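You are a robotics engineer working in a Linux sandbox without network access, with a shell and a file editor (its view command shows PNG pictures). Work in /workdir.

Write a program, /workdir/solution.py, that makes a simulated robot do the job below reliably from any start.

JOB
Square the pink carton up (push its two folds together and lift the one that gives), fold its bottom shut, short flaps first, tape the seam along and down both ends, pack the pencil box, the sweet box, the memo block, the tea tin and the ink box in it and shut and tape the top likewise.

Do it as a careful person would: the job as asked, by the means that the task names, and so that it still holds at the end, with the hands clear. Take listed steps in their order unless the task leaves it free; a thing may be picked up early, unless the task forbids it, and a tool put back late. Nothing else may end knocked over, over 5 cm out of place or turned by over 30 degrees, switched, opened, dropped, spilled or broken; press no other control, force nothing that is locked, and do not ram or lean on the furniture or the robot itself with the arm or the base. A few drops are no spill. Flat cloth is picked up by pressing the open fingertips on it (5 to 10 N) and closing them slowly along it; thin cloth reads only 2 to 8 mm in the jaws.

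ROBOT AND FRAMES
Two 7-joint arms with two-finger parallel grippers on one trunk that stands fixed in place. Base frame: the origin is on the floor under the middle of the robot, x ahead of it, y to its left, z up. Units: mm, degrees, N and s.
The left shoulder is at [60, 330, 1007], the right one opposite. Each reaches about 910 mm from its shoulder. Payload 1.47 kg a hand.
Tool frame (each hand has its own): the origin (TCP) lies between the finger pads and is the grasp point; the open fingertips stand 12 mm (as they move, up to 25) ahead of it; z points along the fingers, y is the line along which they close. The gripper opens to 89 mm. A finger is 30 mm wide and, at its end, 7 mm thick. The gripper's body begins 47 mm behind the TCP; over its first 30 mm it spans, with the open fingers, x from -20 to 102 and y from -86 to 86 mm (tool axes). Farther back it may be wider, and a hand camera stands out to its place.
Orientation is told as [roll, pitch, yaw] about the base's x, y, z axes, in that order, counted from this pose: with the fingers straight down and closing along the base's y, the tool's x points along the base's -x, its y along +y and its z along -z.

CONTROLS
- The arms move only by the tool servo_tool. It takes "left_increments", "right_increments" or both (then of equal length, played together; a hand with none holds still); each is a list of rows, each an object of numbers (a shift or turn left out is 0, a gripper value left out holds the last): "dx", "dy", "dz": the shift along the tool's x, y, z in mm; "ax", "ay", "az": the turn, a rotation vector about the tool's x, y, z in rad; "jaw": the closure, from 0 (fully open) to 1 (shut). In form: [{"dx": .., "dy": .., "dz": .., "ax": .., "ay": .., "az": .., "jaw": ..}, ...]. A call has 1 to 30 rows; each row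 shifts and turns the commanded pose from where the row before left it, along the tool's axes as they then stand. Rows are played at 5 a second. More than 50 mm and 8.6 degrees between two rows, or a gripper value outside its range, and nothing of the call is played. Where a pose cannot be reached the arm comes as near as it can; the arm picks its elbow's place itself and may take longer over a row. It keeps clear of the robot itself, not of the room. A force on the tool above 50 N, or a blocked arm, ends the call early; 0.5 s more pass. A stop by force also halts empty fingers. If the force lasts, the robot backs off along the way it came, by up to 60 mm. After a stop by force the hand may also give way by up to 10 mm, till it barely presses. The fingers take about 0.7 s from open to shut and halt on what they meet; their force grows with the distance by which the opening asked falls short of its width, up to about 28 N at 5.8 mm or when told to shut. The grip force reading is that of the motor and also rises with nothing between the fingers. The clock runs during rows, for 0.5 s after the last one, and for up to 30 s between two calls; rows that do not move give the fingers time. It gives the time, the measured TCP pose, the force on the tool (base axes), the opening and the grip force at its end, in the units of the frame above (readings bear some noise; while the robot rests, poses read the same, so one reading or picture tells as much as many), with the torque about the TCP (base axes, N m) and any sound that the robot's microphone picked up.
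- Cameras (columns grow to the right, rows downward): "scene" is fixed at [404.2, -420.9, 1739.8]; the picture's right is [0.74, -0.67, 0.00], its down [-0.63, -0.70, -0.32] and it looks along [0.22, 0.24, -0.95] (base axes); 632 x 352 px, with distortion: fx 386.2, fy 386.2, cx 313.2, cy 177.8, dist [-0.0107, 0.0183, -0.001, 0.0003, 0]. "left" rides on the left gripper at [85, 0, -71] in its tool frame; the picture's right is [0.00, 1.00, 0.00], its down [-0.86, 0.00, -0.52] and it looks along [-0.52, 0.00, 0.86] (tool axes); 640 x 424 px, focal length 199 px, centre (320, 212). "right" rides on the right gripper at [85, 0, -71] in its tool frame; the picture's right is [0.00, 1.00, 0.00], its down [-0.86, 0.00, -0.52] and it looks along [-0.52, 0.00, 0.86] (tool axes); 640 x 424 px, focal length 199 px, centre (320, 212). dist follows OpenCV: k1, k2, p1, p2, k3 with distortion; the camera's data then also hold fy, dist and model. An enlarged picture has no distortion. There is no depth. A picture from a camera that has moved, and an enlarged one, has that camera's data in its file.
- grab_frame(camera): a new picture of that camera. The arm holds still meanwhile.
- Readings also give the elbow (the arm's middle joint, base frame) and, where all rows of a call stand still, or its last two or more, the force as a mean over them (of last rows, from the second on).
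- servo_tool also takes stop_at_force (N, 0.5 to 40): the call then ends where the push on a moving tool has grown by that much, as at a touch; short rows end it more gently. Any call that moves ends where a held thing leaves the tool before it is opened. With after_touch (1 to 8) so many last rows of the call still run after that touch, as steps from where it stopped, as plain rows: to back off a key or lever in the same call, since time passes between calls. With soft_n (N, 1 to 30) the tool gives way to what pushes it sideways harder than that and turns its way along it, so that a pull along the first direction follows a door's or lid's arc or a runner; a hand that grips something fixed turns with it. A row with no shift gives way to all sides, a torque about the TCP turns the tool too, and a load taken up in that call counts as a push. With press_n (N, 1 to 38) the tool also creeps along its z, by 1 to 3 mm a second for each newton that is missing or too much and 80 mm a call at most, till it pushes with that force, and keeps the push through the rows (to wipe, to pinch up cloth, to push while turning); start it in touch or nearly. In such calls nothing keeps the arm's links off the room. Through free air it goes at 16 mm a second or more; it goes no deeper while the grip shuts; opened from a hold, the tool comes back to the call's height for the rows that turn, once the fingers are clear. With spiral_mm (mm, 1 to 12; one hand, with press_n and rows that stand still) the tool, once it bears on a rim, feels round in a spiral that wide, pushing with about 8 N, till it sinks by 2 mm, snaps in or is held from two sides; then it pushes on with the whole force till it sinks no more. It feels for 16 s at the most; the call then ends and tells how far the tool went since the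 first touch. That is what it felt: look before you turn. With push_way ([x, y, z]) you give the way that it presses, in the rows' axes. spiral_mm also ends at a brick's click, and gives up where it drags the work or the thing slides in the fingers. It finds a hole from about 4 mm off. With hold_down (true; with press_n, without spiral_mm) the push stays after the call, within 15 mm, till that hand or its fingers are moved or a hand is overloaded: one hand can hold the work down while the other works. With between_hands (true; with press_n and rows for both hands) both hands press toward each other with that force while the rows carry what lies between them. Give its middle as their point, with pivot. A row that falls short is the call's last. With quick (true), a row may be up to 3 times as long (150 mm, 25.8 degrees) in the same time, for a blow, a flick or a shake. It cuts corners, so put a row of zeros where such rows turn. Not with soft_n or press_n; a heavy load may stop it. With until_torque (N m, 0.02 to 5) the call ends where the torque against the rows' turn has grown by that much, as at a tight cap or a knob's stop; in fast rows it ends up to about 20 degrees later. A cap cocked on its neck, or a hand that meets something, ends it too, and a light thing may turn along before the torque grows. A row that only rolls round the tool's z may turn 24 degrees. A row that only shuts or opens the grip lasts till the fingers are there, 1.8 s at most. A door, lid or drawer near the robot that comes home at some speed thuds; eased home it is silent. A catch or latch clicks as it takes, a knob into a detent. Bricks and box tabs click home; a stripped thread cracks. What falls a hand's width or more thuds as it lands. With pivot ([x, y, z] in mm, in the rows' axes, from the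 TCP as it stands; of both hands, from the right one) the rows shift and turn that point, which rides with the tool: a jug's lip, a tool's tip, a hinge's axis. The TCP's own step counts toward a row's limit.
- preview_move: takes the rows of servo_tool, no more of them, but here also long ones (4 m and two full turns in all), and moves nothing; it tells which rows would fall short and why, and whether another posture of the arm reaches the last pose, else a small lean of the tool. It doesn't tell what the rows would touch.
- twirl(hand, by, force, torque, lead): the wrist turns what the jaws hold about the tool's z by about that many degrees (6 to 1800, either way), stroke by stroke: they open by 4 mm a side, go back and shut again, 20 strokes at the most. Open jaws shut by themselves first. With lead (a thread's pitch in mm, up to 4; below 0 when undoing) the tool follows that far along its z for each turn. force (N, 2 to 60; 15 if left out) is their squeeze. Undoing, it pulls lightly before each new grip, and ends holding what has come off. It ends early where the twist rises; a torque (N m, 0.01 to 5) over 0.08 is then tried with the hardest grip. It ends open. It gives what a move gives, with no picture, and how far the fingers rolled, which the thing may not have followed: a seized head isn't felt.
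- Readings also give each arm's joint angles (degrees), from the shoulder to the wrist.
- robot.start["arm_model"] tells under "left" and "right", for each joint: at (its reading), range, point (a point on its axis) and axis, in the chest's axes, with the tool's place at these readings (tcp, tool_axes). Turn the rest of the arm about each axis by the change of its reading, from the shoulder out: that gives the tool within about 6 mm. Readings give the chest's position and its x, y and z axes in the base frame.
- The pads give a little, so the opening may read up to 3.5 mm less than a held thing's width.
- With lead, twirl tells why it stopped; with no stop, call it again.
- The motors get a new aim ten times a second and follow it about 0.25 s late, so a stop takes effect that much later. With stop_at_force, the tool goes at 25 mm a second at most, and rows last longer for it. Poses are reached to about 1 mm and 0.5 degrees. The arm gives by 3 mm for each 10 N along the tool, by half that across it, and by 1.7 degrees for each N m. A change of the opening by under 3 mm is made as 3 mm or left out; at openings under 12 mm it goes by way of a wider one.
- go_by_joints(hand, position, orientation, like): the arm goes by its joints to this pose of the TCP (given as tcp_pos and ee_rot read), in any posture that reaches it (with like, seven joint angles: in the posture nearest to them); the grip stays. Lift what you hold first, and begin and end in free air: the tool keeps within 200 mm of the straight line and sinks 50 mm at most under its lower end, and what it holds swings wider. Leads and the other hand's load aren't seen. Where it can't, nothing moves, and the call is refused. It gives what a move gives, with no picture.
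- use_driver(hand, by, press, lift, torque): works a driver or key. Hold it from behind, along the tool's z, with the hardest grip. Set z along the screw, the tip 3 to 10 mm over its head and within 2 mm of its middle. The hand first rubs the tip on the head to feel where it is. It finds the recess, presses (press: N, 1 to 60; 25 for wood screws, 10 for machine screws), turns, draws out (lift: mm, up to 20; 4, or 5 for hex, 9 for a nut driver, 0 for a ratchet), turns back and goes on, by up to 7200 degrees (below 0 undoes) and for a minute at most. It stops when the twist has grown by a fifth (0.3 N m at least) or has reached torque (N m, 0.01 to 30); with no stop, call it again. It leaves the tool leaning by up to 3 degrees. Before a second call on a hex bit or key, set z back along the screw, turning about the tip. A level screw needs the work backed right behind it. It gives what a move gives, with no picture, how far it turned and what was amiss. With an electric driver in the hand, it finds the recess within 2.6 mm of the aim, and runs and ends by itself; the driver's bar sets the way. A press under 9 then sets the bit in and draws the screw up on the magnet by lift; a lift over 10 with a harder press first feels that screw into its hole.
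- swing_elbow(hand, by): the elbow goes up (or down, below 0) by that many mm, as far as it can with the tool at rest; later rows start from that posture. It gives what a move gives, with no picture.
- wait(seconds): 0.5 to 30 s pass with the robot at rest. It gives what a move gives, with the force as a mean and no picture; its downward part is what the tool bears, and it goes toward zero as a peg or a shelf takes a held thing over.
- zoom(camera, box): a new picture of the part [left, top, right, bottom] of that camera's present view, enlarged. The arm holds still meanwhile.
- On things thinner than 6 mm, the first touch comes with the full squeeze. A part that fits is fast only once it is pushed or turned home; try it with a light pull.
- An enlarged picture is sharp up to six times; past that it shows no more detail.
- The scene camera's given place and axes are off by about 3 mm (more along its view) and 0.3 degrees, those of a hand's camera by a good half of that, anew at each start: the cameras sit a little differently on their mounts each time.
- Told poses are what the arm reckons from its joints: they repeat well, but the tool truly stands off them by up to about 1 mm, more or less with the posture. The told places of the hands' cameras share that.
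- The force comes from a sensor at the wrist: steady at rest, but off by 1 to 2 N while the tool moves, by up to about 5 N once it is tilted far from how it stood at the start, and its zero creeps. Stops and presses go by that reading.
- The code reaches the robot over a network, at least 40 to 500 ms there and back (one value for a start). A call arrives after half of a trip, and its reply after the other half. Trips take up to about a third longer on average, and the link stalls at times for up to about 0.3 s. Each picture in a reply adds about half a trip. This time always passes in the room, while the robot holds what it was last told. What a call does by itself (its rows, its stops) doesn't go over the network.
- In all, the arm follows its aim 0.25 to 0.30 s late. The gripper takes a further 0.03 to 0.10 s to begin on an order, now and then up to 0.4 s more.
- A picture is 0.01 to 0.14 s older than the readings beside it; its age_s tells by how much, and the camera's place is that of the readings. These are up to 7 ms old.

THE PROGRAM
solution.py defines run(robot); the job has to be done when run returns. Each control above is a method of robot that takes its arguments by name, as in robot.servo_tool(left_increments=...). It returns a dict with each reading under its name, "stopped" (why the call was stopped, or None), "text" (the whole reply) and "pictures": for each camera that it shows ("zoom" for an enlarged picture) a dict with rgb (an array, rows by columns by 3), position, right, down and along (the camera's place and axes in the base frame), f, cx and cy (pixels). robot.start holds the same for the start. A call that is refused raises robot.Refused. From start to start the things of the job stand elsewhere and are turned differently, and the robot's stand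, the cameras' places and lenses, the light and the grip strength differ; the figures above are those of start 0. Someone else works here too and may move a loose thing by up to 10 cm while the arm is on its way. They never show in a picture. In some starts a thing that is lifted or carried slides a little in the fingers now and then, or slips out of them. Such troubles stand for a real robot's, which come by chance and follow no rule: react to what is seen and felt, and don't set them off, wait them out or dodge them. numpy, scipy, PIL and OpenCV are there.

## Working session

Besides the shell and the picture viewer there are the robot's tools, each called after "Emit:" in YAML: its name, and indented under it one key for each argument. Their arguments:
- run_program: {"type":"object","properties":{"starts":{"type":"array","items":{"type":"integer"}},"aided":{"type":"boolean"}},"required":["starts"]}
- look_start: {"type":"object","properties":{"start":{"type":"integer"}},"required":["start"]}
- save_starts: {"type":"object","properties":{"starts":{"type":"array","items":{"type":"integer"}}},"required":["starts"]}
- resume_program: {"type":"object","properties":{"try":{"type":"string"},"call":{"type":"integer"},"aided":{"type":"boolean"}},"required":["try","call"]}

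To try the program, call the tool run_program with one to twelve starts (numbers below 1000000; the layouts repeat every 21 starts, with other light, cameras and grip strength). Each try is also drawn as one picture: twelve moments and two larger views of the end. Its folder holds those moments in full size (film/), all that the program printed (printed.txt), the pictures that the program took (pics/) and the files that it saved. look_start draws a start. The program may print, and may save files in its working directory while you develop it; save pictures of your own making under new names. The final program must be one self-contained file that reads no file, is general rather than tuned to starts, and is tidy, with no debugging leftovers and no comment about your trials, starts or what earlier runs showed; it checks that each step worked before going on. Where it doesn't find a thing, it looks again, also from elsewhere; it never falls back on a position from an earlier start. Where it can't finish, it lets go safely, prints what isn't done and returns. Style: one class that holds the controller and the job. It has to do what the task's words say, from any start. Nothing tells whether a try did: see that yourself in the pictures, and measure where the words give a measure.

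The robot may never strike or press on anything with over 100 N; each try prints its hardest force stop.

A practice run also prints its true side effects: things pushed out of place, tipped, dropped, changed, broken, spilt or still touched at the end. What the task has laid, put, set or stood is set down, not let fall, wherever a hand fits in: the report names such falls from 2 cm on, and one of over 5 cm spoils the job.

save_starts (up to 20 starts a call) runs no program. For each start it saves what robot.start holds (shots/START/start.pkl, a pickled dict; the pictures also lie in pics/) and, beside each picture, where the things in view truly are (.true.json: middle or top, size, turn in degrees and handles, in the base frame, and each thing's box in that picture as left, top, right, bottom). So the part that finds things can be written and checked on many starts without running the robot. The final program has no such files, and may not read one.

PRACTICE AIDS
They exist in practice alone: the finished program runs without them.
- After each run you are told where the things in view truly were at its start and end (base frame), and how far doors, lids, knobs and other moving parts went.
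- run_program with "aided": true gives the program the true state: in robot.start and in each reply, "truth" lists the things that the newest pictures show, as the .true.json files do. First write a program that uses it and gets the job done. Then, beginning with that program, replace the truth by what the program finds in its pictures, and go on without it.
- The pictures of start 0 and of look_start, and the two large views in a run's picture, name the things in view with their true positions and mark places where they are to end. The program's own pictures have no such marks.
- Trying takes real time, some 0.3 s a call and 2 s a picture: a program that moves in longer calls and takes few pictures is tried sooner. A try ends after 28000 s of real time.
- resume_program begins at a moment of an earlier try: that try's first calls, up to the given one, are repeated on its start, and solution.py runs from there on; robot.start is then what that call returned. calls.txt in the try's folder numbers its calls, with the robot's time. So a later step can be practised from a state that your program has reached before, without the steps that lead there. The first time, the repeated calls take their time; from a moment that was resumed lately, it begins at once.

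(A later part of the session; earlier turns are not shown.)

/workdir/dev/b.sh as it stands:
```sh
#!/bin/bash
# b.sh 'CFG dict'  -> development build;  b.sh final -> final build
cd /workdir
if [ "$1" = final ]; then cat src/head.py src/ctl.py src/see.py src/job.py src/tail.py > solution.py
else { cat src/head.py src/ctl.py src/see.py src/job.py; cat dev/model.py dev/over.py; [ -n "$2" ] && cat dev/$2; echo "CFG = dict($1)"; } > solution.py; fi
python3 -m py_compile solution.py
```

Emit:
resume_program:
  try: "073_start1033"
  call: 492
  aided: true

```text
start 1033: the program ran to its end; ended at 1052 s after 1 calls; force stops 0; side effects: parcel pencils broken; picture: runs/075_start1033/film.png
truly, at the start (base frame, mm): pink carton middle [612.0, -244.0, 742.0], turned -73.0 degrees; pencil box middle [815.0, 47.0, 751.0], turned 132.0 degrees; pink carton inside top [569.0, -257.0, 818.0], turned -73.0 degrees; sweet box middle [548.0, -63.0, 753.0], turned 64.0 degrees; memo block middle [565.0, 42.0, 755.0], turned -56.0 degrees; tea tin middle [656.0, -22.0, 759.0], turned 12.0 degrees; ink box middle [602.0, 139.0, 760.0], turned 81.0 degrees; pink carton left bottom flap middle [522.0, -239.0, 748.0], turned to 0.0 degrees (shut 90.0, open 0.0); pink carton front bottom flap middle [527.0, -269.0, 742.0], turned to 0.0 degrees (shut 90.0, open 0.0); pink carton left wall middle [603.0, -215.0, 748.0], turned to 2.0 degrees (shut 90.0, open 0.0); pink carton back bottom flap middle [570.0, -413.0, 751.0], turned to 0.0 degrees (shut 90.0, open 0.0); pink carton back wall middle [655.0, -387.0, 751.0], turned to 178.0 degrees (shut 90.0, open 0.0); pink carton left top flap middle [685.0, -191.0, 748.0], turned to 0.0 degrees (shut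 90.0, open 0.0); pink carton front top flap middle [697.0, -218.0, 742.0], turned to 0.0 degrees (shut 90.0, open 0.0)
truly, at the end (base frame, mm): pink carton middle [606.0, -125.0, 792.0], turned 163.0 degrees; tea tin middle [644.0, -14.0, 762.0], turned -29.0 degrees; ink box middle [616.0, -93.0, 789.0], turned 70.0 degrees; pink carton front top flap middle [615.0, -97.0, 867.0], turned to 51.7 degrees (shut 90.0, open 0.0)
truly, parts that move: pink carton left bottom flap turns from 90 (shut) to 0 (open) degrees: 0 at the start, 0 to 149.5 on the way, 89.7 at the end; pink carton front bottom flap turns from 90 (shut) to 0 (open) degrees: 0 at the start, 0 to 90.4 on the way, 90 at the end; pink carton left wall turns from 90 (shut) to 0 (open) degrees: 2 at the start, 2 to 135 on the way, 91.6 at the end; pink carton back bottom flap turns from 90 (shut) to 0 (open) degrees: 0 at the start, 0 to 90.3 on the way, 90 at the end; pink carton back wall turns from 90 (shut) to 0 (open) degrees: 178 at the start, 45 to 178 on the way, 88.4 at the end; pink carton left top flap turns from 90 (shut) to 0 (open) degrees: 0 at the start, 0 to 143.5 on the way, 88.3 at the end; pink carton front top flap turns from 90 (shut) to 0 (open) degrees: 0 at the start, -70.4 to 90.3 on the way, 51.7 at the end; pink carton back top flap turns from 90 (shut) to 0 (open) degrees: 0 at the start, -73.8 to 87.6 on the way, 49.2 at the end
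1051.5 [399.7, 420.1, 1090.0] 88.8 [-0.4, 0.4, -0.5] [399.6, -419.6, 1090.4]
```

Emit:
resume_program:
  try: "073_start1033"
  call: 346
  aided: true

```text
start 1033: the program ran to its end; ended at 719 s after 1 calls; force stops 2, the hardest at 50 N; side effects: none; picture: runs/076_start1033/film.png
truly, at the start (base frame, mm): pink carton middle [612.0, -244.0, 742.0], turned -73.0 degrees; pencil box middle [815.0, 47.0, 751.0], turned 132.0 degrees; pink carton inside top [569.0, -257.0, 818.0], turned -73.0 degrees; sweet box middle [548.0, -63.0, 753.0], turned 64.0 degrees; memo block middle [565.0, 42.0, 755.0], turned -56.0 degrees; tea tin middle [656.0, -22.0, 759.0], turned 12.0 degrees; ink box middle [602.0, 139.0, 760.0], turned 81.0 degrees; pink carton left bottom flap middle [522.0, -239.0, 748.0], turned to 0.0 degrees (shut 90.0, open 0.0); pink carton front bottom flap middle [527.0, -269.0, 742.0], turned to 0.0 degrees (shut 90.0, open 0.0); pink carton left wall middle [603.0, -215.0, 748.0], turned to 2.0 degrees (shut 90.0, open 0.0); pink carton back bottom flap middle [570.0, -413.0, 751.0], turned to 0.0 degrees (shut 90.0, open 0.0); pink carton back wall middle [655.0, -387.0, 751.0], turned to 178.0 degrees (shut 90.0, open 0.0); pink carton left top flap middle [685.0, -191.0, 748.0], turned to 0.0 degrees (shut 90.0, open 0.0); pink carton front top flap middle [697.0, -218.0, 742.0], turned to 0.0 degrees (shut 90.0, open 0.0)
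truly, at the end (base frame, mm): pink carton middle [723.0, -194.0, 849.0], turned -66.0 degrees; pencil box middle [597.0, -28.0, 751.0], turned -177.0 degrees; sweet box middle [547.0, 308.0, 753.0], turned 0.0 degrees; memo block middle [628.0, 307.0, 755.0], turned -90.0 degrees; tea tin middle [715.0, 222.0, 759.0], turned -9.0 degrees; ink box middle [560.0, 223.0, 760.0], turned 90.0 degrees; pink carton left top flap middle [614.0, -156.0, 946.0], turned to 14.8 degrees (shut 90.0, open 0.0); pink carton left wall middle [691.0, -121.0, 955.0], turned to 91.4 degrees (shut 90.0, open 0.0); pink carton front top flap middle [642.0, -230.0, 848.0], turned to 0.6 degrees (shut 90.0, open 0.0); pink carton left bottom flap middle [733.0, -102.0, 917.0], turned to 89.9 degrees (shut 90.0, open 0.0); pink carton back top flap middle [579.0, -91.0, 849.0], turned to 0.7 degrees (shut 90.0, open 0.0); pink carton front bottom flap middle [754.0, -138.0, 848.0], turned to 90.2 degrees (shut 90.0, open 0.0); pink carton back wall middle [660.0, -54.0, 849.0], turned to 88.6 degrees (shut 90.0, open 0.0); pink carton back bottom flap middle [722.0, -68.0, 850.0], turned to 90.2 degrees (shut 90.0, open 0.0); pink carton right top flap middle [615.0, -161.0, 743.0], turned to 1.3 degrees (shut 90.0, open 0.0)
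truly, parts that move: pink carton left bottom flap turns from 90 (shut) to 0 (open) degrees: 0 at the start, 0 to 149.5 on the way, 89.9 at the end; pink carton front bottom flap turns from 90 (shut) to 0 (open) degrees: 0 at the start, 0 to 90.4 on the way, 90.2 at the end; pink carton left wall turns from 90 (shut) to 0 (open) degrees: 2 at the start, 2 to 135 on the way, 91.4 at the end; pink carton back bottom flap turns from 90 (shut) to 0 (open) degrees: 0 at the start, 0 to 90.3 on the way, 90.2 at the end; pink carton back wall turns from 90 (shut) to 0 (open) degrees: 178 at the start, 45 to 178 on the way, 88.6 at the end; pink carton left top flap turns from 90 (shut) to 0 (open) degrees: 0 at the start, 0 to 26.4 on the way, 14.8 at the end; pink carton front top flap turns from 90 (shut) to 0 (open) degrees: 0 at the start, -0.1 to 1.2 on the way, 0.6 at the end; pink carton back top flap turns from 90 (shut) to 0 (open) degrees: 0 at the start, -0.1 to 1.2 on the way, 0.7 at the end
719.4 [594.8, 239.5, 1129.5] 88.8 [0.6, 0.6, 0.8] [599.3, -310.5, 1108.7]
```

```bash
cd /workdir; dev/b.sh 'to=20'; cat dev/l.sh; cat dev/sum.sh
```

```text
#!/bin/bash
# l.sh [run|last] [from-pattern]: compact log
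d=$( [ -z "$1" -o "$1" = last ] && ls -d /workdir/runs/* | tail -1 || ls -d /workdir/runs/$1* | head -1 )
sed -n "/${2:-.}/,/${3:-@@@}/p" $d/log.txt | sed 's/ L\[-\?[01], -\?[01], -\?[01]\]//; s/ R\[-\?[01], -\?[01], -\?[01]\]//; s/, /,/g; s/the held thing left the tool.*/held/' | grep -vE '^[0-9]+ t[0-9]+ [a-z_]+:[0-9]+ [LRlrw]+ w[0-9]+/[0-9]+$' | grep -v '^ *[~^]*$' | { [ -n "$P" ] && cat || grep -vE '^     k|press_roller:'; } | cut -c1-${W:-150}
#!/bin/bash
# sum.sh RUN: per start, mishaps and the end state
for d in /workdir/runs/$1_start*; do echo "$(basename $d) $(grep -E '^[0-9]+ t[0-9]+' $d/log.txt | tail -1 | cut -d' ' -f1,2) $(grep -cE 'heard: thud' $d/log.txt) thuds"
grep -E '!!|Traceback|Error' $d/log.txt | sed 's/  !! Attempt /   /' | cut -c1-130; grep -E '    in:' $d/log.txt | tail -1 | sed 's/, /,/g'; done
```

Emit:
run_program:
  starts: [1033,1024]
  aided: true

```text
start 1033: the program ran to its end; ended at 611 s after 332 calls; force stops 0; side effects: none; picture: runs/077_start1033/film.png
truly, at the start (base frame, mm): pink carton middle [612.0, -244.0, 742.0], turned -73.0 degrees; pencil box middle [815.0, 47.0, 751.0], turned 132.0 degrees; pink carton inside top [569.0, -257.0, 818.0], turned -73.0 degrees; sweet box middle [548.0, -63.0, 753.0], turned 64.0 degrees; memo block middle [565.0, 42.0, 755.0], turned -56.0 degrees; tea tin middle [656.0, -22.0, 759.0], turned 12.0 degrees; ink box middle [602.0, 139.0, 760.0], turned 81.0 degrees; pink carton left bottom flap middle [522.0, -239.0, 748.0], turned to 0.0 degrees (shut 90.0, open 0.0); pink carton front bottom flap middle [527.0, -269.0, 742.0], turned to 0.0 degrees (shut 90.0, open 0.0); pink carton left wall middle [603.0, -215.0, 748.0], turned to 2.0 degrees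 (shut 90.0, open 0.0); pink carton back bottom flap middle [570.0, -413.0, 751.0], turned to 0.0 degrees (shut 90.0, open 0.0); pink carton back wall middle [655.0, -387.0, 751.0], turned to 178.0 degrees (shut 90.0, open 0.0); pink carton left top flap middle [685.0, -191.0, 748.0], turned to 0.0 degrees (shut 90.0, open 0.0); pink carton front top flap middle [697.0, -218.0, 742.0], turned to 0.0 degrees (shut 90.0, open 0.0)
truly, at the end (base frame, mm): pink carton middle [620.0, -120.0, 866.0], turned -18.0 degrees; pencil box middle [726.0, 306.0, 751.0], turned 180.0 degrees; pink carton inside top [644.0, -47.0, 911.0], turned -18.0 degrees; sweet box middle [549.0, 306.0, 753.0], turned 0.0 degrees; memo block middle [628.0, 307.0, 755.0], turned -90.0 degrees; tea tin middle [715.0, 220.0, 759.0], turned -9.0 degrees; ink box middle [559.0, 221.0, 760.0], turned 90.0 degrees; pink carton front bottom flap middle [632.0, -84.0, 917.0], turned to 90.4 degrees (shut 90.0, open 0.0); pink carton back bottom flap middle [653.0, -10.0, 917.0], turned to 90.4 degrees (shut 90.0, open 0.0); pink carton left bottom flap middle [577.0, -25.0, 913.0], turned to 90.6 degrees (shut 90.0, open 0.0); pink carton back wall middle [665.0, 27.0, 866.0], turned to 89.0 degrees (shut 90.0, open 0.0); pink carton right bottom flap middle [708.0, -69.0, 909.0], turned to 96.7 degrees (shut 90.0, open 0.0); pink carton left wall middle [541.0, -14.0, 866.0], turned to 91.0 degrees (shut 90.0, open 0.0); blue tape gun middle [643.0, -376.0, 789.0], turned 161.0 degrees; pink carton right wall middle [744.0, -80.0, 866.0], turned to 91.0 degrees (shut 90.0, open 0.0); pink carton front top flap middle [620.0, -120.0, 778.0], turned to 0.6 degrees (shut 90.0, open 0.0)
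truly, parts that move: pink carton left bottom flap turns from 90 (shut) to 0 (open) degrees: 0 at the start, 0 to 142.7 on the way, 90.6 at the end; pink carton front bottom flap turns from 90 (shut) to 0 (open) degrees: 0 at the start, 0 to 90.4 on the way, 90.4 at the end; pink carton left wall turns from 90 (shut) to 0 (open) degrees: 2 at the start, 2 to 135 on the way, 91 at the end; pink carton back bottom flap turns from 90 (shut) to 0 (open) degrees: 0 at the start, 0 to 90.4 on the way, 90.4 at the end; pink carton back wall turns from 90 (shut) to 0 (open) degrees: 178 at the start, 45 to 178 on the way, 89 at the end; pink carton left top flap turns from 90 (shut) to 0 (open) degrees: 0 at the start, 0 to 0 on the way, 0 at the end; pink carton front top flap turns from 90 (shut) to 0 (open) degrees: 0 at the start, -0.1 to 0.6 on the way, 0.6 at the end; pink carton back top flap turns from 90 (shut) to 0 (open) degrees: 0 at the start, 0 to 1 on the way, 0.4 at the end
Attempt 1 to tape the bottom failed: the tape gun is caught
Attempt 2 to tape the bottom failed: the right hand cannot reach its aim
Attempt 3 to tape the bottom failed: the right hand cannot reach its aim
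Attempt 4 to tape the bottom failed: the right hand cannot reach its aim
Attempt 5 to tape the bottom failed: the right hand cannot reach its aim
Attempt 6 to tape the bottom failed: the right hand cannot reach its aim
Attempt 7 to tape the bottom failed: the right hand cannot reach its aim
Attempt 8 to tape the bottom failed: the right hand cannot reach its aim
Attempt 9 to tape the bottom failed: the right hand cannot reach its aim
Attempt 10 to tape the bottom failed: the right hand cannot reach its aim
Not done: tape the bottom; tip it on one end; stand it upright; bend the long top flaps out; pack the pencil box; push the pencil box aside; pack the sweet box; push the sweet box aside; pack the memo block; push the memo block aside; pack the tea tin; pack the ink box; fold the top's short flaps; fold the top's long flaps; tape the top

start 1024: the program ran to its end; ended at 2098 s after 1093 calls; force stops 0; side effects: none; picture: runs/077_start1024/film.png
truly, at the start (base frame, mm): pink carton middle [655.0, -215.0, 742.0], turned -98.0 degrees; pencil box middle [525.0, 28.0, 751.0], turned -69.0 degrees; pink carton inside top [611.0, -209.0, 818.0], turned -98.0 degrees; sweet box middle [615.0, 192.0, 753.0], turned -103.0 degrees; memo block middle [864.0, 60.0, 755.0], turned -154.0 degrees; tea tin middle [844.0, 156.0, 759.0], turned -157.0 degrees; ink box middle [762.0, 31.0, 760.0], turned -179.0 degrees; pink carton front bottom flap middle [567.0, -203.0, 742.0], turned to 0.0 degrees (shut 90.0, open 0.0); pink carton left bottom flap middle [575.0, -174.0, 748.0], turned to 0.0 degrees (shut 90.0, open 0.0); pink carton back bottom flap middle [547.0, -352.0, 751.0], turned to 0.0 degrees (shut 90.0, open 0.0); pink carton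 left wall middle [659.0, -185.0, 748.0], turned to 2.0 degrees (shut 90.0, open 0.0); pink carton back wall middle [635.0, -364.0, 751.0], turned to 178.0 degrees (shut 90.0, open 0.0); tea strainer middle [700.0, 883.0, 765.0], turned -90.0 degrees; pink carton left top flap middle [744.0, -197.0, 748.0], turned to 0.0 degrees (shut 90.0, open 0.0)
truly, at the end (base frame, mm): pink carton middle [613.0, -118.0, 793.0], turned 164.0 degrees; pencil box middle [611.0, -73.0, 759.0], turned -20.0 degrees; ink box middle [620.0, -83.0, 790.0], turned 163.0 degrees; pink carton front top flap middle [621.0, -89.0, 867.0], turned to 51.6 degrees (shut 90.0, open 0.0); pink carton back top flap middle [651.0, 2.0, 868.0], turned to 49.0 degrees (shut 90.0, open 0.0); pink carton right top flap middle [570.0, -26.0, 841.0], turned to 88.1 degrees (shut 90.0, open 0.0); pink carton back wall middle [659.0, 29.0, 792.0], turned to 88.7 degrees (shut 90.0, open 0.0); pink carton left top flap middle [702.0, -62.0, 841.0], turned to 88.0 degrees (shut 90.0, open 0.0); pink carton right wall middle [533.0, -15.0, 793.0], turned to 91.3 degrees (shut 90.0, open 0.0); pink carton left bottom flap middle [702.0, -62.0, 746.0], turned to 89.7 degrees (shut 90.0, open 0.0)
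truly, parts that move: pink carton front bottom flap turns from 90 (shut) to 0 (open) degrees: 0 at the start, 0 to 90.4 on the way, 89.7 at the end; pink carton left bottom flap turns from 90 (shut) to 0 (open) degrees: 0 at the start, 0 to 152.8 on the way, 89.7 at the end; pink carton back bottom flap turns from 90 (shut) to 0 (open) degrees: 0 at the start, 0 to 90.4 on the way, 89.8 at the end; pink carton left wall turns from 90 (shut) to 0 (open) degrees: 2 at the start, 2 to 95.2 on the way, 91.3 at the end; pink carton back wall turns from 90 (shut) to 0 (open) degrees: 178 at the start, 45 to 178 on the way, 88.7 at the end; pink carton left top flap turns from 90 (shut) to 0 (open) degrees: 0 at the start, 0 to 146.8 on the way, 88 at the end; pink carton back top flap turns from 90 (shut) to 0 (open) degrees: 0 at the start, -77.5 to 86.3 on the way, 49 at the end; pink carton front top flap turns from 90 (shut) to 0 (open) degrees: 0 at the start, -75 to 90 on the way, 51.6 at the end
Attempt 1 to square the carton up failed: the left hand cannot reach its aim
Attempt 2 to square the carton up failed: the left hand cannot reach its aim
Attempt 3 to square the carton up failed: the left hand cannot reach its aim
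Attempt 1 to stand it upright failed: it found no way there; nothing moved
Attempt 1 to pack the sweet box failed: something is in the way
Attempt 2 to pack the sweet box failed: something is in the way
Attempt 3 to pack the sweet box failed: something is in the way
Attempt 1 to push the sweet box aside failed: the sweet box did not slide all the way
Attempt 2 to push the sweet box aside failed: the sweet box did not slide all the way
Attempt 3 to push the sweet box aside failed: the sweet box did not slide all the way
Attempt 1 to pack the memo block failed: something is in the way
Attempt 2 to pack the memo block failed: something is in the way
Attempt 1 to push the memo block aside failed: the memo block did not slide all the way
Attempt 2 to push the memo block aside failed: the memo block did not slide all the way
Attempt 3 to push the memo block aside failed: the memo block did not slide all the way
Attempt 1 to pack the tea tin failed: something is in the way
Attempt 2 to pack the tea tin failed: something is in the way
```

```bash
cd /workdir; P=1 dev/l.sh 077_start1033 "STAGE 7" "Attempt 4" | tail -75
```

```text
206 t444 press_roller:1753 R L[-2,1,14] R[1,-1,3] w62/22 | heard: rip
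     k-92 z930 lean3 f7.1 drift 7.3 -0.9 w22.1
207 t446 press_roller:1753 R L[-1,1,14] R[1,-1,4] w62/22
     k-80 z930 lean3 f8.3 drift 7.3 -0.8 w22.1
208 t447 press_roller:1753 R L[-1,0,14] R[1,-1,4] w62/22 | heard: rip
     k-65 z930 lean3 f8.2 drift 7.3 -0.7 w22.1
209 t449 run_tape:1805 L w63/22 STOP row 3 (left hand): held
210 t452 run_tape:1805 LR R[0,-1,5] w63/22
211 t455 run_tape:1806 L L[-2,2,16] R[0,-1,5] w63/22
212 t456 press_roller:1753 R L[-3,2,16] R[0,-1,5] w63/22
     k-65 z930 lean3 f9.1 drift 7.3 -0.2 w22.1
213 t458 press_roller:1753 R L[-3,2,16] R[1,-1,4] w63/22 | heard: rip
     k-50 z930 lean8 f8.1 drift 7.3 -0.2 w22.1
214 t461 press_roller:1753 R L[-2,2,16] R[1,-1,4] w63/22 | heard: rip
     k-35 z930 lean13 f8.2 drift 7.3 -0.0 w22.1
215 t463 press_roller:1753 R L[-3,2,16] R[0,-1,4] w63/22 | heard: rip
     k-21 z930 lean17 f8.8 drift 7.3 0.4 w22.1
216 t465 press_roller:1753 R L[-2,1,16] R[1,-1,3] w63/22
     k-6 z930 lean22 f7.4 drift 7.3 0.0 w22.1
217 t467 press_roller:1753 R L[-3,1,16] R[0,-1,4] w63/22 | heard: rip
     k8 z930 lean27 f7.8 drift 7.3 -0.1 w22.1
218 t470 press_roller:1753 R L[-3,1,16] R[1,-1,4] w63/22 | heard: rip
     k23 z930 lean32 f7.8 drift 7.3 -0.3 w22.1
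219 t472 press_roller:1753 R L[-3,1,16] R[1,0,3] w63/22 | heard: rip
     k38 z930 lean36 f7.1 drift 7.3 -1.0 w22.1
220 t474 press_roller:1753 R L[-3,1,16] R[0,0,3] w63/22 | heard: rip
     k52 z930 lean41 f6.7 drift 7.3 -2.2 w22.1
221 t476 press_roller:1753 R L[-2,1,16] R[-1,-1,6] w63/22 | heard: rip
     k67 z930 lean46 f9.7 drift 7.3 -0.5 w22.1
222 t478 press_roller:1753 R L[-2,1,16] R[1,-1,5] w63/22
     k81 z930 lean50 f8.9 drift 7.3 0.5 w22.1
223 t481 press_roller:1753 R L[-2,1,16] R[0,0,5] w63/22 | heard: rip
     k96 z930 lean55 f8.6 drift 7.3 1.2 w22.4
224 t481 press_roller:1753 R L[-3,1,16] R[1,0,4] w63/22
     k96 z930 lean55 f7.5 drift 7.3 1.2 w22.4
225 t482 press_roller:1753 R L[-3,1,16] R[1,0,4] w63/22
     k98 z930 lean55 f7.7 drift 7.3 1.2 w22.4
226 t483 press_roller:1753 R L[-3,1,16] R[0,-1,4] w63/22
     k100 z930 lean55 f7.8 drift 7.3 1.2 w22.4
227 t484 press_roller:1753 R L[-2,1,16] R[0,0,3] w63/22
     k102 z930 lean55 f7.2 drift 7.3 1.2 w22.4
228 t485 press_roller:1753 R L[-1,1,16] R[-14,-3,8] w63/22
  at tape:1838 run_tape:1810 press_roller:2153 press_roller:1754 roller_force:1745
  > 49fail front[614,-117,866] yaw-18 tilt90 in[638,-45,911] tube91 B[l91 r97 f90 b90] T[l0 r-0 f0 b0] 
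  !! Attempt 1 to tape the bottom failed: the tape gun is caught
233 t487 let_go:1194 L R[0,0,-4] w75/22
234 t488 back_off:1954 L R[0,0,-4] w75/22
235 t490 back_off:1954 L R[0,0,-4] w75/22
236 t492 back_off:1954 L R[0,0,-4] w75/22
237 t494 back_off:1954 R R[0,0,-4] w75/22
238 t495 back_off:1954 R R[0,0,-4] w75/22
239 t500 back_off:1954 R R[0,0,-4] w75/22 | heard: snap
  > v050_sight_grip_r [36.3  1.5 44.1] true handle [5,1,1] centre [5,0,-2]
241 t503 return_gun:1713 R R[0,-1,-4] w75/22 | right OOR: row 8 (row 8: joint 6 at its end (1 is at the shoulder); short by 18.0 mm and 5.0 degrees)
  !! Attempt 2 to tape the bottom failed: the right hand cannot reach its aim
242 t504 let_go:1194 L R[0,0,-4] w87/22
243 t505 back_off:1954 L R[0,-1,-4] w87/22
244 t506 back_off:1954 L R[0,0,-4] w87/22
245 t507 back_off:1954 L R[0,0,-4] w87/22
246 t509 back_off:1954 R R[0,-1,-4] w87/22 | right OOR: row 1 (row 1: joint 6 at its end (1 is at the shoulder); short by 8.0 mm and 1.0 degrees)
247 t510 back_off:1954 R R[0,0,-4] w87/22 | right OOR: row 1 (row 1: joint 6 at its end (1 is at the shoulder); short by 12.0 mm and 0.0 degrees)
248 t512 back_off:1954 R R[0,0,-5] w87/22
  > v051_sight_grip_r [36.1  2.  44. ] true handle [5,1,1] centre [4,0,-2]
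250 t514 return_gun:1713 R R[0,0,-4] w87/22 | right OOR: row 5 (row 5: joint 6 at its end (1 is at the shoulder); short by 5.0 mm and 0.0 degrees)
  !! Attempt 3 to tape the bottom failed: the right hand cannot reach its aim
251 t515 let_go:1194 L R[0,0,-4] w87/22
252 t516 back_off:1954 L R[0,0,-4] w87/22
253 t518 back_off:1954 L R[0,0,-4] w87/22
254 t519 back_off:1954 L R[0,0,-4] w87/22
255 t520 back_off:1954 R R[0,0,-4] w87/22
256 t522 back_off:1954 R R[0,0,-4] w87/22 | right OOR: row 1 (row 1: joint 6 at its end (1 is at the shoulder); short by 15.0 mm and 1.0 degrees)
257 t524 back_off:1954 R R[0,0,-4] w87/22
  > v052_sight_grip_r [36.5  0.9 44.2] true handle [5,1,1] centre [5,-1,-2]
259 t526 return_gun:1713 R R[0,-1,-4] w87/22 | right OOR: row 5 (row 5: joint 6 at its end (1 is at the shoulder); short by 10.0 mm and 0.0 degrees)
  !! Attempt 4 to tape the bottom failed: the right hand cannot reach its aim
```

```bash
cd /workdir; cat src/ctl.py
```

```text
class CartonPacker:
    """The controller of both arms, the cameras' evaluation and the job itself."""

    def __init__(self, robot):
        self.robot = robot
        self.state = robot.start
        self.model = robot.start["arm_model"]
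        self.aim = {hand: self.pose(hand) for hand in SIDE}
        self.load = {hand: None for hand in SIDE}
        self.start_pose = dict(self.aim)
        self.mount = {camera: np.zeros(6) for camera in ("scene", *SIDE)}
        self.attempt, self.troubles = 0, (RuntimeError, ValueError, robot.Refused)
        self.table_edge = np.inf
        # The goods: place and yaw, size as they lie, and the left hand's grasp.
        self.goods, self.size, self.grasp = {}, dict(GOODS), None
        self.packed = []
        # The carton: its middle (lying, that of the front wall), yaw, and how far it is open.
        self.centre, self.yaw, self.angle = BOX_SPOT, -90.0, 0.0
        self.flaps, self.shape, self.look_again = None, None, None
        self.flap_blocked = False
        # The tape gun: where it was taken from, and how it sits in the right hand.
        self.gun_home = None
        self.grip, self.grip_error = GUN_GRIP, np.zeros(3)
        self.gun_tare, self.drift = None, np.zeros(3)

    # ---------------------------------------------------------------- readings

    def pose(self, hand):
        angles = Rotation.from_euler("xyz", self.state[hand + "_ee_rot"], degrees=True)
        return vec(*self.state[hand + "_tcp_pos"]), angles.as_matrix() @ LEVEL_TOOL

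    def force(self, hand):
        return vec(*self.state[hand + "_wrist_force"])

    def opening(self, hand):
        return self.state[hand + "_grip_width"]

    def shoulder(self, hand):
        return vec(60, 330 * SIDE[hand], TABLE)

    @staticmethod
    def require(condition, trouble):
        if not condition:
            raise RuntimeError(trouble)

    # -------------------------------------------------------------- kinematics

    def forward(self, hand, joints):
        """The tool's pose and each joint's point and axis at these joint angles."""
        model = self.model[hand]
        axes = np.array(model["axis"], float)
        axes /= np.linalg.norm(axes, axis=1, keepdims=True)
        turns = Rotation.from_rotvec(axes * np.radians(joints - model["at"])[:, None]).as_matrix()
        frame, shift = np.eye(3), vec(*self.state["chest position"])
        points, ways = [], []
        for point, axis, turn in zip(np.array(model["point"], float), axes, turns):
            points.append(frame @ point + shift)
            ways.append(frame @ axis)
            shift = shift + frame @ (point - turn @ point)
            frame = frame @ turn
        tool = frame @ model["tcp"] + shift, frame @ np.array(model["tool_axes"]).T
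        return tool, np.array(points), np.array(ways)

    def inverse(self, hand, pose, joints, rounds=25):
        """Joint angles near the given ones for a pose, and by how much they miss it."""
        low, high = (np.array(self.model[hand]["range"], float) + [4, -4]).T
        for _ in range(rounds):
            (position, axes), points, ways = self.forward(hand, joints)
            twist = Rotation.from_matrix(pose[1] @ axes.T).as_rotvec()
            error = np.r_[pose[0] - position, 200 * twist]
            miss = np.linalg.norm(error)
            if miss < 0.5:
                break
            error *= min(1, 100 / miss)
            jacobian = np.vstack([np.cross(ways, position - points).T, 200 * ways.T])
            for _ in range(2):
                gain = np.linalg.solve(jacobian @ jacobian.T + 100 * np.eye(6), error)
                moved = joints + np.degrees(jacobian.T @ gain)
                stuck = (moved < low) | (moved > high)
                if not stuck.any():
                    break
                jacobian[:, stuck] = 0
            joints = np.clip(moved, low, high)
        return joints, miss

    def ease(self, hand, joints, path):
        """How well the arm follows a path from a posture: 65 at best, -100 or less if it cannot."""
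        low, high = np.array(self.model[hand]["range"], float).T
        track = [joints]
        for start, end in zip(path, path[1:]):
            count = steps(start, end, 60, 15)
            for k in range(1, count + 1):
                joints, miss = self.inverse(hand, between(start, end, k / count), joints)
                if miss > 1.5:
                    return -100 - miss
                track.append(joints)
        track = np.array(track)
        room = np.minimum(track - low, high - track).min()
        wrist = max(0, track[:, 5].min(), -track[:, 5].max())
        stretch = max(0, 42 - track[:, 3].min())
        return (min(room, 35) + min(wrist, 30) - 2 * stretch - 0.1 * np.abs(track[:, 2]).max()
                - 0.2 * max(0, -track[:, 1].min() - 30))

    def best_posture(self, hand, path, wide=True):
        """(ease, joint angles at the start) of the posture that suits a path best."""
        uppers = [(10, 10, 0, 100)] + wide * [(-35, 35, 45, 110), (-60, 60, 80, 120)]
        wrists = [(0, 60)] + wide * [(80, 60), (-80, 60), (0, -40)]
        best, tried = (-np.inf, None), []
        for upper in uppers:
            for wrist in wrists:
                for roll in (-110, 0, 110):
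                    joints, miss = self.inverse(hand, path[0], vec(*upper, *wrist, roll), 40)
                    if miss > 1 or any(np.abs(joints - old).max() < 20 for old in tried):
                        continue
                    tried.append(joints)
                    ease = self.ease(hand, joints, path)
                    if ease > best[0]:
                        best = ease, joints
        return best

    # ------------------------------------------------------------------ motion

    def move(self, left=None, right=None, step=35.0, turn=7.0, touch=None, slack=25.0):
        """Play the hands' waypoints together; True if the force `touch` ended it early."""
        ways = {hand: way if isinstance(way, list) else [way]
                for hand, way in (("left", left), ("right", right)) if way is not None}
        rows = {hand: [] for hand in ways}
        last = {hand: self.aim[hand] for hand in ways}
        for index in range(max(map(len, ways.values()))):
            goals = {hand: way[min(index, len(way) - 1)] for hand, way in ways.items()}
            count = max(steps(last[hand], goal, step, turn) for hand, goal in goals.items())
            for hand, goal in goals.items():
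                rows[hand] += [between(last[hand], goal, k / count) + tuple(goal[2:])
                               for k in range(1, count + 1)]
                last[hand] = goal[:2]
        while any(rows.values()):
            wanted = dict(self.aim)
            stop = self.play({hand: rows[hand][:30] for hand in rows}, touch, slack)
            if not stop:
                rows = {hand: rows[hand][30:] for hand in rows}
            elif "held thing" not in stop:
                self.require(touch, "the hand met something on its way")
                return True
            else:
                # Empty fingers that spring back from a push also raise this stop.
                self.require(not any(self.lost(hand) for hand in SIDE), "a held thing slipped out")
                found = re.search(r"row (\d+)", stop)
                done = int(found.group(1)) - 1 if found else 0
                rest = {hand: rows[hand][done:] if hand in rows else [wanted[hand]]
                        for hand in SIDE}
                return self.move(step=min(1.5 * step, 45), turn=8, touch=touch, slack=slack, **rest)
        return False

    def play(self, poses, touch, slack):
        """One servo call through these poses; returns why it was stopped, if it was."""
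        arguments = {"stop_at_force": touch} if touch else {}
        for hand, way in poses.items():
            position, axes = self.aim[hand]
            rows = []
            for goal in way:
                shift = axes.T @ (goal[0] - position)
                twist = Rotation.from_matrix(axes.T @ goal[1]).as_rotvec()
                row = dict(zip(("dx", "dy", "dz", "ax", "ay", "az"), map(float, [*shift, *twist])))
                if len(goal) > 2:
                    row["jaw"] = float(np.clip(1 - goal[2] / OPEN, 0, 1))
                rows.append(row)
                position, axes = goal[:2]
            arguments[hand + "_increments"] = rows
            self.aim[hand] = position, axes
        self.state = self.robot.servo_tool(**arguments)
        stop = self.state["stopped"]
        for hand in SIDE:
            if stop or f"{hand} hand out of reach" in self.state["text"]:
                short = np.linalg.norm(self.aim[hand][0] - self.pose(hand)[0])
                self.aim[hand] = self.pose(hand)
                self.require(stop or short < slack, f"the {hand} hand cannot reach its aim")
        return stop

    def settle(self, hand):
        """In free air the hand is where it is aimed: drop what stops have added up."""
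        self.aim[hand] = self.pose(hand)

    def jaws(self, hand, opening):
        row = {"jaw": float(np.clip(1 - opening / OPEN, 0, 1))}
        self.state = self.robot.servo_tool(**{hand + "_increments": [row]})
        return self.opening(hand)

    def lost(self, hand):
        return self.load[hand] is not None and self.opening(hand) < 12

    def wait(self, seconds):
        self.state = self.robot.wait(seconds=seconds)

    def jump(self, hand, pose, joints):
        angles = Rotation.from_matrix(pose[1] @ LEVEL_TOOL).as_euler("xyz", degrees=True)
        self.state = self.robot.go_by_joints(hand=hand, position=pose[0].tolist(),
                                             orientation=angles.tolist(), like=joints.tolist())
        self.settle(hand)

    def rest_pose(self, hand, axes=None):
        if axes is None:
            axes = tool_axes(-Z, SIDE[hand] * Y)
        return vec(400, 420 * SIDE[hand], TABLE + 350), axes

    def prepare(self, hand, path, plain=False):
        """Make sure that the arm can follow a path, changing its posture aside if need be."""
        joints = vec(*self.state[hand + "_joint angles"])
        direct = self.ease(hand, joints, [self.aim[hand]] + path)
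        if direct > 50:
            return
        aside = self.rest_pose(hand, path[0][1])
        ease, joints = self.best_posture(hand, [aside] + path, wide=not plain)
        if plain and ease < 0:
            ease, joints = self.best_posture(hand, [aside] + path)
        self.require(max(ease, direct) > -100, f"the {hand} arm cannot follow the way")
        if ease > direct + 8:
            self.rise(hand)
            self.move(**{hand: (aside[0], self.aim[hand][1])}, step=45, slack=200)
            self.jump(hand, aside, joints)

    def rise(self, hand):
        """Lift a hand over all that stands on the table, drawing it in if the arm is stretched."""
        position, axes = self.aim[hand]
        if position[2] < TABLE + 240:
            out = (position - self.shoulder(hand)) * (1, 1, 0)
            high = vec(*position[:2], TABLE + 250) - unit(out) * max(0, np.linalg.norm(out) - 640)
            self.move(**{hand: (high, axes)}, step=45, slack=80)

    def go_to_rest(self, hands=SIDE):
        for hand in hands:
            pose = self.rest_pose(hand)
            if steps(self.pose(hand), pose, 10, 5) > 1:
                self.rise(hand)
                self.jump(hand, pose, self.best_posture(hand, [pose], wide=False)[1])
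```

```bash
cd /workdir; awk '$1>=183 && $1<=262' runs/077_start1033/joints.txt | sed 's/, /,/g' | awk '{print $1,$2,$4,$6}' | grep -v press_roller | uniq -f2; awk '$1==228' runs/077_start1033/joints.txt; dev/l.sh 077_start1033 "STAGE 5" "press_roller" | head -50
```

```text
184 run_tape:1787 [-51,-54,32,154,97,68,21] [476,-265,1100]
185 find_gun:1034 [-73,-10,43,126,52,33,-67] [559,-559,1040]
187 take_gun:1683 [-47,43,26,86,11,17,-41] [746,-654,912]
189 take_gun:1691 [-47,52,27,86,11,9,-44] [748,-654,829]
190 take_gun:1692 [-47,59,27,84,10,4,-47] [748,-654,774]
191 take_gun:1692 [-47,59,27,84,10,4,-47] [747,-654,774]
193 take_gun:1697 [-31,24,8,93,48,72,65] [648,-412,982]
195 run_tape:1792 [1,43,12,56,38,60,102] [783,-95,1061]
204 run_tape:1800 [2,35,12,60,38,62,107] [749,-85,1127]
209 run_tape:1805 [2,26,13,74,40,58,105] [713,-73,1127]
210 run_tape:1805 [2,25,13,74,40,57,104] [712,-72,1127]
233 let_go:1194 [-11,-38,66,136,142,2,11] [394,36,1058]
234 back_off:1954 [-11,-38,66,136,142,2,11] [394,36,1059]
237 back_off:1954 [-10,-39,66,137,143,2,12] [381,40,1056]
238 back_off:1954 [5,-29,53,130,133,-11,12] [380,41,1116]
239 back_off:1954 [96,-72,-56,116,112,-43,-52] [572,-328,1119]
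241 return_gun:1713 [147,-76,-71,23,122,-92,-76] [641,-402,1001]
242 let_go:1194 [146,-76,-71,25,123,-92,-75] [641,-402,1002]
246 back_off:1954 [145,-77,-70,25,122,-92,-75] [640,-409,1001]
247 back_off:1954 [145,-76,-70,25,122,-92,-76] [640,-410,1004]
248 back_off:1954 [120,-68,-72,78,138,-73,-50] [570,-331,1062]
250 return_gun:1713 [147,-75,-77,24,129,-93,-73] [630,-395,1004]
251 let_go:1194 [147,-75,-77,24,129,-93,-73] [630,-395,1003]
252 back_off:1954 [147,-75,-77,24,130,-93,-73] [630,-395,1003]
253 back_off:1954 [146,-75,-78,25,130,-93,-73] [630,-395,1004]
254 back_off:1954 [146,-75,-78,25,130,-93,-72] [630,-395,1003]
255 back_off:1954 [143,-78,-68,30,121,-94,-70] [626,-410,1002]
256 back_off:1954 [143,-78,-68,30,121,-94,-70] [627,-409,1003]
257 back_off:1954 [125,-75,-65,74,129,-81,-43] [571,-330,1062]
259 return_gun:1713 [146,-77,-67,26,119,-95,-69] [630,-392,1005]
260 let_go:1194 [146,-77,-66,26,119,-95,-69] [629,-392,1004]
261 back_off:1954 [147,-77,-66,26,119,-95,-69] [629,-392,1004]
262 back_off:1954 [147,-77,-66,26,118,-95,-69] [629,-392,1004]
228 press_roller:1753 [-2, 48, 22, 69, 40, 76, -109] [-12, -39, 67, 136, 143, 3, 10] [647, 24, 942] [391, 38, 1058]
== STAGE 5 fold the bottom's short flaps after call 144 centre [609,-49] yaw -89
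148 t337 fold_short_flaps:1518 LR L[-1,-1,3] R[0,2,3] w18/18
149 t344 fold_short_flaps:1520 w L[-1,-1,3] R[0,2,2] w18/18
  > v034_look_at_box_r [609,-44] -89 [90,1,90,1] e[0,-1]0.2 B[l86 r97 f0 b0] T[l0 r-0 f0 b0]  q0.95
== STAGE 6 fold the bottom's long flaps after call 154 centre [609,-44] yaw -89
  > v038_look_at_box_r [633,-45] -18 [90,2,90,-3] e[4,2]-3.2 B[l85 r97 f0 b0] T[l0 r-0 f0 b0]  q0.81
170 t380 fold:1536 LR L[2,4,3] R[-2,-6,2] w44/44
171 t381 fold:1540 LR L[1,4,8] R[-2,-5,10] w45/44
172 t386 fold_long_flaps:1558 w L[1,4,7] R[-2,-5,10] w45/44
  > v042_look_at_box_r [636,-41] -19 [90,52,90,52] e[0,1]-0.7 B[l87 r97 f51 b51] T[l0 r-0 f-0 b1]  q0.92
== STAGE 7 tape the bottom after call 177 centre [636,-41] yaw -19
184 t408 run_tape:1787 L L[-2,1,14] w62/89
185 t412 find_gun:1034 R L[-2,1,14] w62/89
  > v044_find_gun_r ([708,-653],-2,1) e[1,0]0.1
187 t415 take_gun:1683 R L[-1,1,14] w62/89
  > v045_sight_gun_r ([707,-653],-2,1) e[0,0]0.0
189 t416 take_gun:1691 R L[-1,1,14] w62/49
190 t419 take_gun:1692 R L[-2,1,14] w62/49
191 t420 take_gun:1692 R L[-1,1,14] w62/22
  > v046_sight_grip_r [42.2  1.8 42.2] true handle [0,1,-1] centre [-1,0,-1]
193 t426 take_gun:1697 R L[-2,1,14] R[0,0,-4] w62/22
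  > v047_sight_grip_r [41.7  2.5 42.1] true handle [0,0,-1] centre [-1,-1,-1]
195 t430 run_tape:1792 LR L[-1,0,14] R[0,0,-4] w62/22
  > v048_sight_grip_r [42.3  2.2 42.2] true handle [-1,0,-1] centre [-1,-1,-1]
```

```bash
cd /workdir; dev/l.sh 077_start1024 "STAGE 3" "STAGE 4"; dev/l.sh 077_start1024 "STAGE 9" "STAGE 10";  dev/l.sh 077_start1024 "STAGE 11" "STAGE 14"
```

```text
== STAGE 3 square the carton up after call 115 centre [627,-24] yaw -90
118 t241 square_up:1390 LR w35/44 | left OOR: row 2 (row 2: the arm would meet the robot's body; short by 29.0 mm and 0.0 degrees)
  at square_up:1390 move:347 play:385
  > 25fail front[628,-29,742] yaw-90 tilt0 in[583,-29,818] tube28 B[l0 r-0 f0 b0] T[l0 r-0 f0 b0] 
  !! Attempt 1 to square the carton up failed: the left hand cannot reach its aim
124 t244 back_off:1954 L w47/44 | left OOR: row 1 (row 1: the arm would meet the robot's body; short by 14.0 mm and 0.0 degrees)
128 t252 back_off:1954 R w47/56 | right OOR: row 10 (row 10: the arm is stretched; short by 8.0 mm and 1.0 degrees)
  > v028_look_at_tube_r [627,-23] -90 tube 27 e[-1,6]0.1 -1.0 q0.85
139 t275 square_up:1390 LR w35/44 | left OOR: row 2 (row 2: the arm would meet the robot's body; short by 27.0 mm and 0.0 degrees)
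  at square_up:1390 move:347 play:385
  > 29fail front[628,-29,742] yaw-90 tilt0 in[583,-29,818] tube28 B[l0 r-0 f0 b0] T[l0 r-0 f0 b0] 
  !! Attempt 2 to square the carton up failed: the left hand cannot reach its aim
149 t287 back_off:1954 R w47/56 | right OOR: row 10 (row 10: the arm is stretched; short by 8.0 mm and 1.0 degrees)
  > v032_look_at_tube_r [627,-24] -90 tube 27 e[-1,5]0.1 -1.1 q0.88
160 t309 square_up:1390 LR w35/44 | left OOR: row 2 (row 2: the arm would meet the robot's body; short by 28.0 mm and 0.0 degrees)
  at square_up:1390 move:347 play:385
  > 33fail front[628,-29,742] yaw-90 tilt0 in[583,-29,818] tube28 B[l0 r-0 f0 b0] T[l0 r-0 f0 b0] 
  !! Attempt 3 to square the carton up failed: the left hand cannot reach its aim
166 t311 back_off:1954 L w47/44 | left OOR: row 1 (row 1: the arm would meet the robot's body; short by 15.0 mm and 0.0 degrees)
170 t320 back_off:1954 R w47/56 | right OOR: row 10 (row 10: the arm is stretched; short by 8.0 mm and 1.0 degrees)
  > v036_look_at_tube_r [628,-24] -90 tube 27 e[0,5]-0.1 -1.1 q0.86
184 t351 square_up:1392 L L[0,-1,2] w35/44 STOP row 6 (left hand): 
185 t352 square_up:1393 L L[-7,4,25] w37/44
186 t359 square_up:1394 R L[-7,4,24] R[0,-2,0] w37/44
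187 t363 square_up:1394 R L[-4,3,22] R[-4,-9,8] w36/45
188 t371 square_up:1396 w L[-4,3,22] R[-3,-9,8] w36/44
189 t377 square_up:1397 R L[-4,3,23] w36/44
190 t378 square_up:1399 L w35/44 STOP row 3 (left hand): held
  > v040_look_at_tube_r [627,-24] -90 tube 91 e[-1,4]0.5 -0.5 q0.92
== STAGE 4 stand it bottom up after call 197 centre [627,-24] yaw -90
== STAGE 9 stand it upright after call 350 centre [609,-46] yaw -1
REFUSED prepare:428 go_by_joints it found no way there; nothing moved
  at stand_upright:1452 roll_over:1421 prepare:428 jump:405 call:2030 call:68
  > 74fail front[611,-125,849] yaw-89 tilt91 in[654,-47,847] tube91 B[l91 r90 f90 b90] T[l0 r0 f1 b0] 
  !! Attempt 1 to stand it upright failed: it found no way there; nothing moved
  > v077_look_at_end_r [609,-46] -1 front[611,-125,849] yaw-89 tilt91 in[654,-47,8 q0.72
378 t761 roll_over:1427 LR L[1,9,1] R[-1,-8,1] w54/54
379 t768 roll_over:1430 LR L[1,8,-1] R[0,-8,0] w54/54
380 t769 roll_over:1430 LR L[0,10,0] R[-1,-8,4] w54/54
  > v081_look_at_box_r [599,-28] -4 [1,2,1,2] e[2,2]-4.3 B[l91 r90 f90 b90] T[l0 r0 f1 b0]  q0.89
== STAGE 10 bend the long top flaps out after call 386 centre [599,-28] yaw -4
== STAGE 11 pack the pencil box after call 396 centre [596,-27] yaw -5
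  > v086_sight_good_l pen[727,351]0 e[4,0]0 
407 t824 lower:1187 L w39/89 STOP row 3 (left hand): 
== STAGE 12 push the pencil box aside after call 409 centre [596,-27] yaw -5
  > v091_look_at_box_r [597,-24] -6 [-1,-46,2,-46] e[0,5]-1.2 B[l90 r90 f90 b90] T[l0 r0 f-43 b-44]  q0.75
    in: pen[-11,-51,18]2
== STAGE 13 pack the sweet box after call 425 centre [597,-24] yaw -6
  > v092_sight_good_l swe[546,352]0 e[4,0]0 
435 t882 lower:1187 L w41/89 STOP row 9 (left hand): 
  at pack:1880
  > 94fail front[589,-104,792] yaw175 tilt90 in[596,-28,748] tube91 B[l90 r90 f90 b90] T[l0 r0 f-42 b-44] 
  !! Attempt 1 to pack the sweet box failed: something is in the way
448 t904 lower:1187 L w41/89 STOP row 13 (left hand): 
  > v097_look_at_box_r [597,-23] -7 [0,-46,0,-44] e[1,4]-1.6 B[l90 r90 f90 b90] T[l0 r0 f-42 b-44]  q0.80
    in: pen[-11,-50,18]2
  > v099_look_down_l edge 396.0 swe[550,354]0 e[7,1]0 mem[629,353]-0 e[6,1]-0 tea[715,266]0 e[5,-1]-0 ink[562,267]0 e[7,1]0
  > v100_sight_good_l swe[547,353]0 e[4,0]0 
473 t945 lower:1187 L w41/89 STOP row 9 (left hand): 
  at pack:1880
  > 102fail front[587,-102,792] yaw174 tilt90 in[595,-25,748] tube91 B[l90 r90 f90 b90] T[l0 r0 f-42 b-44] 
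  !! Attempt 2 to pack the sweet box failed: something is in the way
486 t965 lower:1187 L w41/89 STOP row 14 (left hand): 
  > v105_look_at_box_r [596,-20] -8 [0,-42,2,-46] e[1,5]-1.5 B[l90 r90 f90 b90] T[l0 r0 f-42 b-44]  q0.76
    in: pen[-11,-51,18]2
  > v109_look_at_box_r [599,-30] -1 [0,-46,2,-46] e[0,5]-2.0 B[l90 r90 f90 b90] T[l0 r0 f-43 b-44]  q0.79
    in: pen[-12,-47,18]1
  > v111_look_down_l edge 396.0 swe[551,352]0 e[6,1]0 mem[628,353]271 e[5,1]1 tea[715,266]0 e[5,-1]-0 ink[561,266]1 e[6,0]1
  > v112_sight_good_l swe[550,351]0 e[5,0]0 
523 t1026 lower:1187 L w41/89 STOP row 8 (left hand): 
525 t1030 lower:1187 L w41/89 STOP row 9 (left hand): 
  at pack:1880
  > 114fail front[598,-109,792] yaw-180 tilt90 in[598,-32,748] tube91 B[l90 r90 f90 b90] T[l0 r0 f-42 b-44] 
  !! Attempt 3 to pack the sweet box failed: something is in the way
538 t1052 lower:1187 L w41/89 STOP row 13 (left hand): 
  > v117_look_at_box_r [598,-26] -1 [0,-42,2,-44] e[0,5]-1.1 B[l90 r90 f90 b90] T[l0 r0 f-42 b-44]  q0.79
    in: pen[-12,-48,18]0
  > v119_look_down_l edge 396.0 swe[548,352]-0 e[6,0]-0 mem[628,352]181 e[5,0]1 tea[715,266]0 e[5,-1]-0 ink[561,266]0 e[6,0]0
  > v120_sight_good_l swe[546,351]0 e[4,-1]0 
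563 t1094 lower:1187 L w41/89 STOP row 8 (left hand): 
566 t1104 lower:1187 L w41/89 STOP row 4 (left hand): 
== STAGE 14 push the sweet box aside after call 568 centre [598,-26] yaw -1
```

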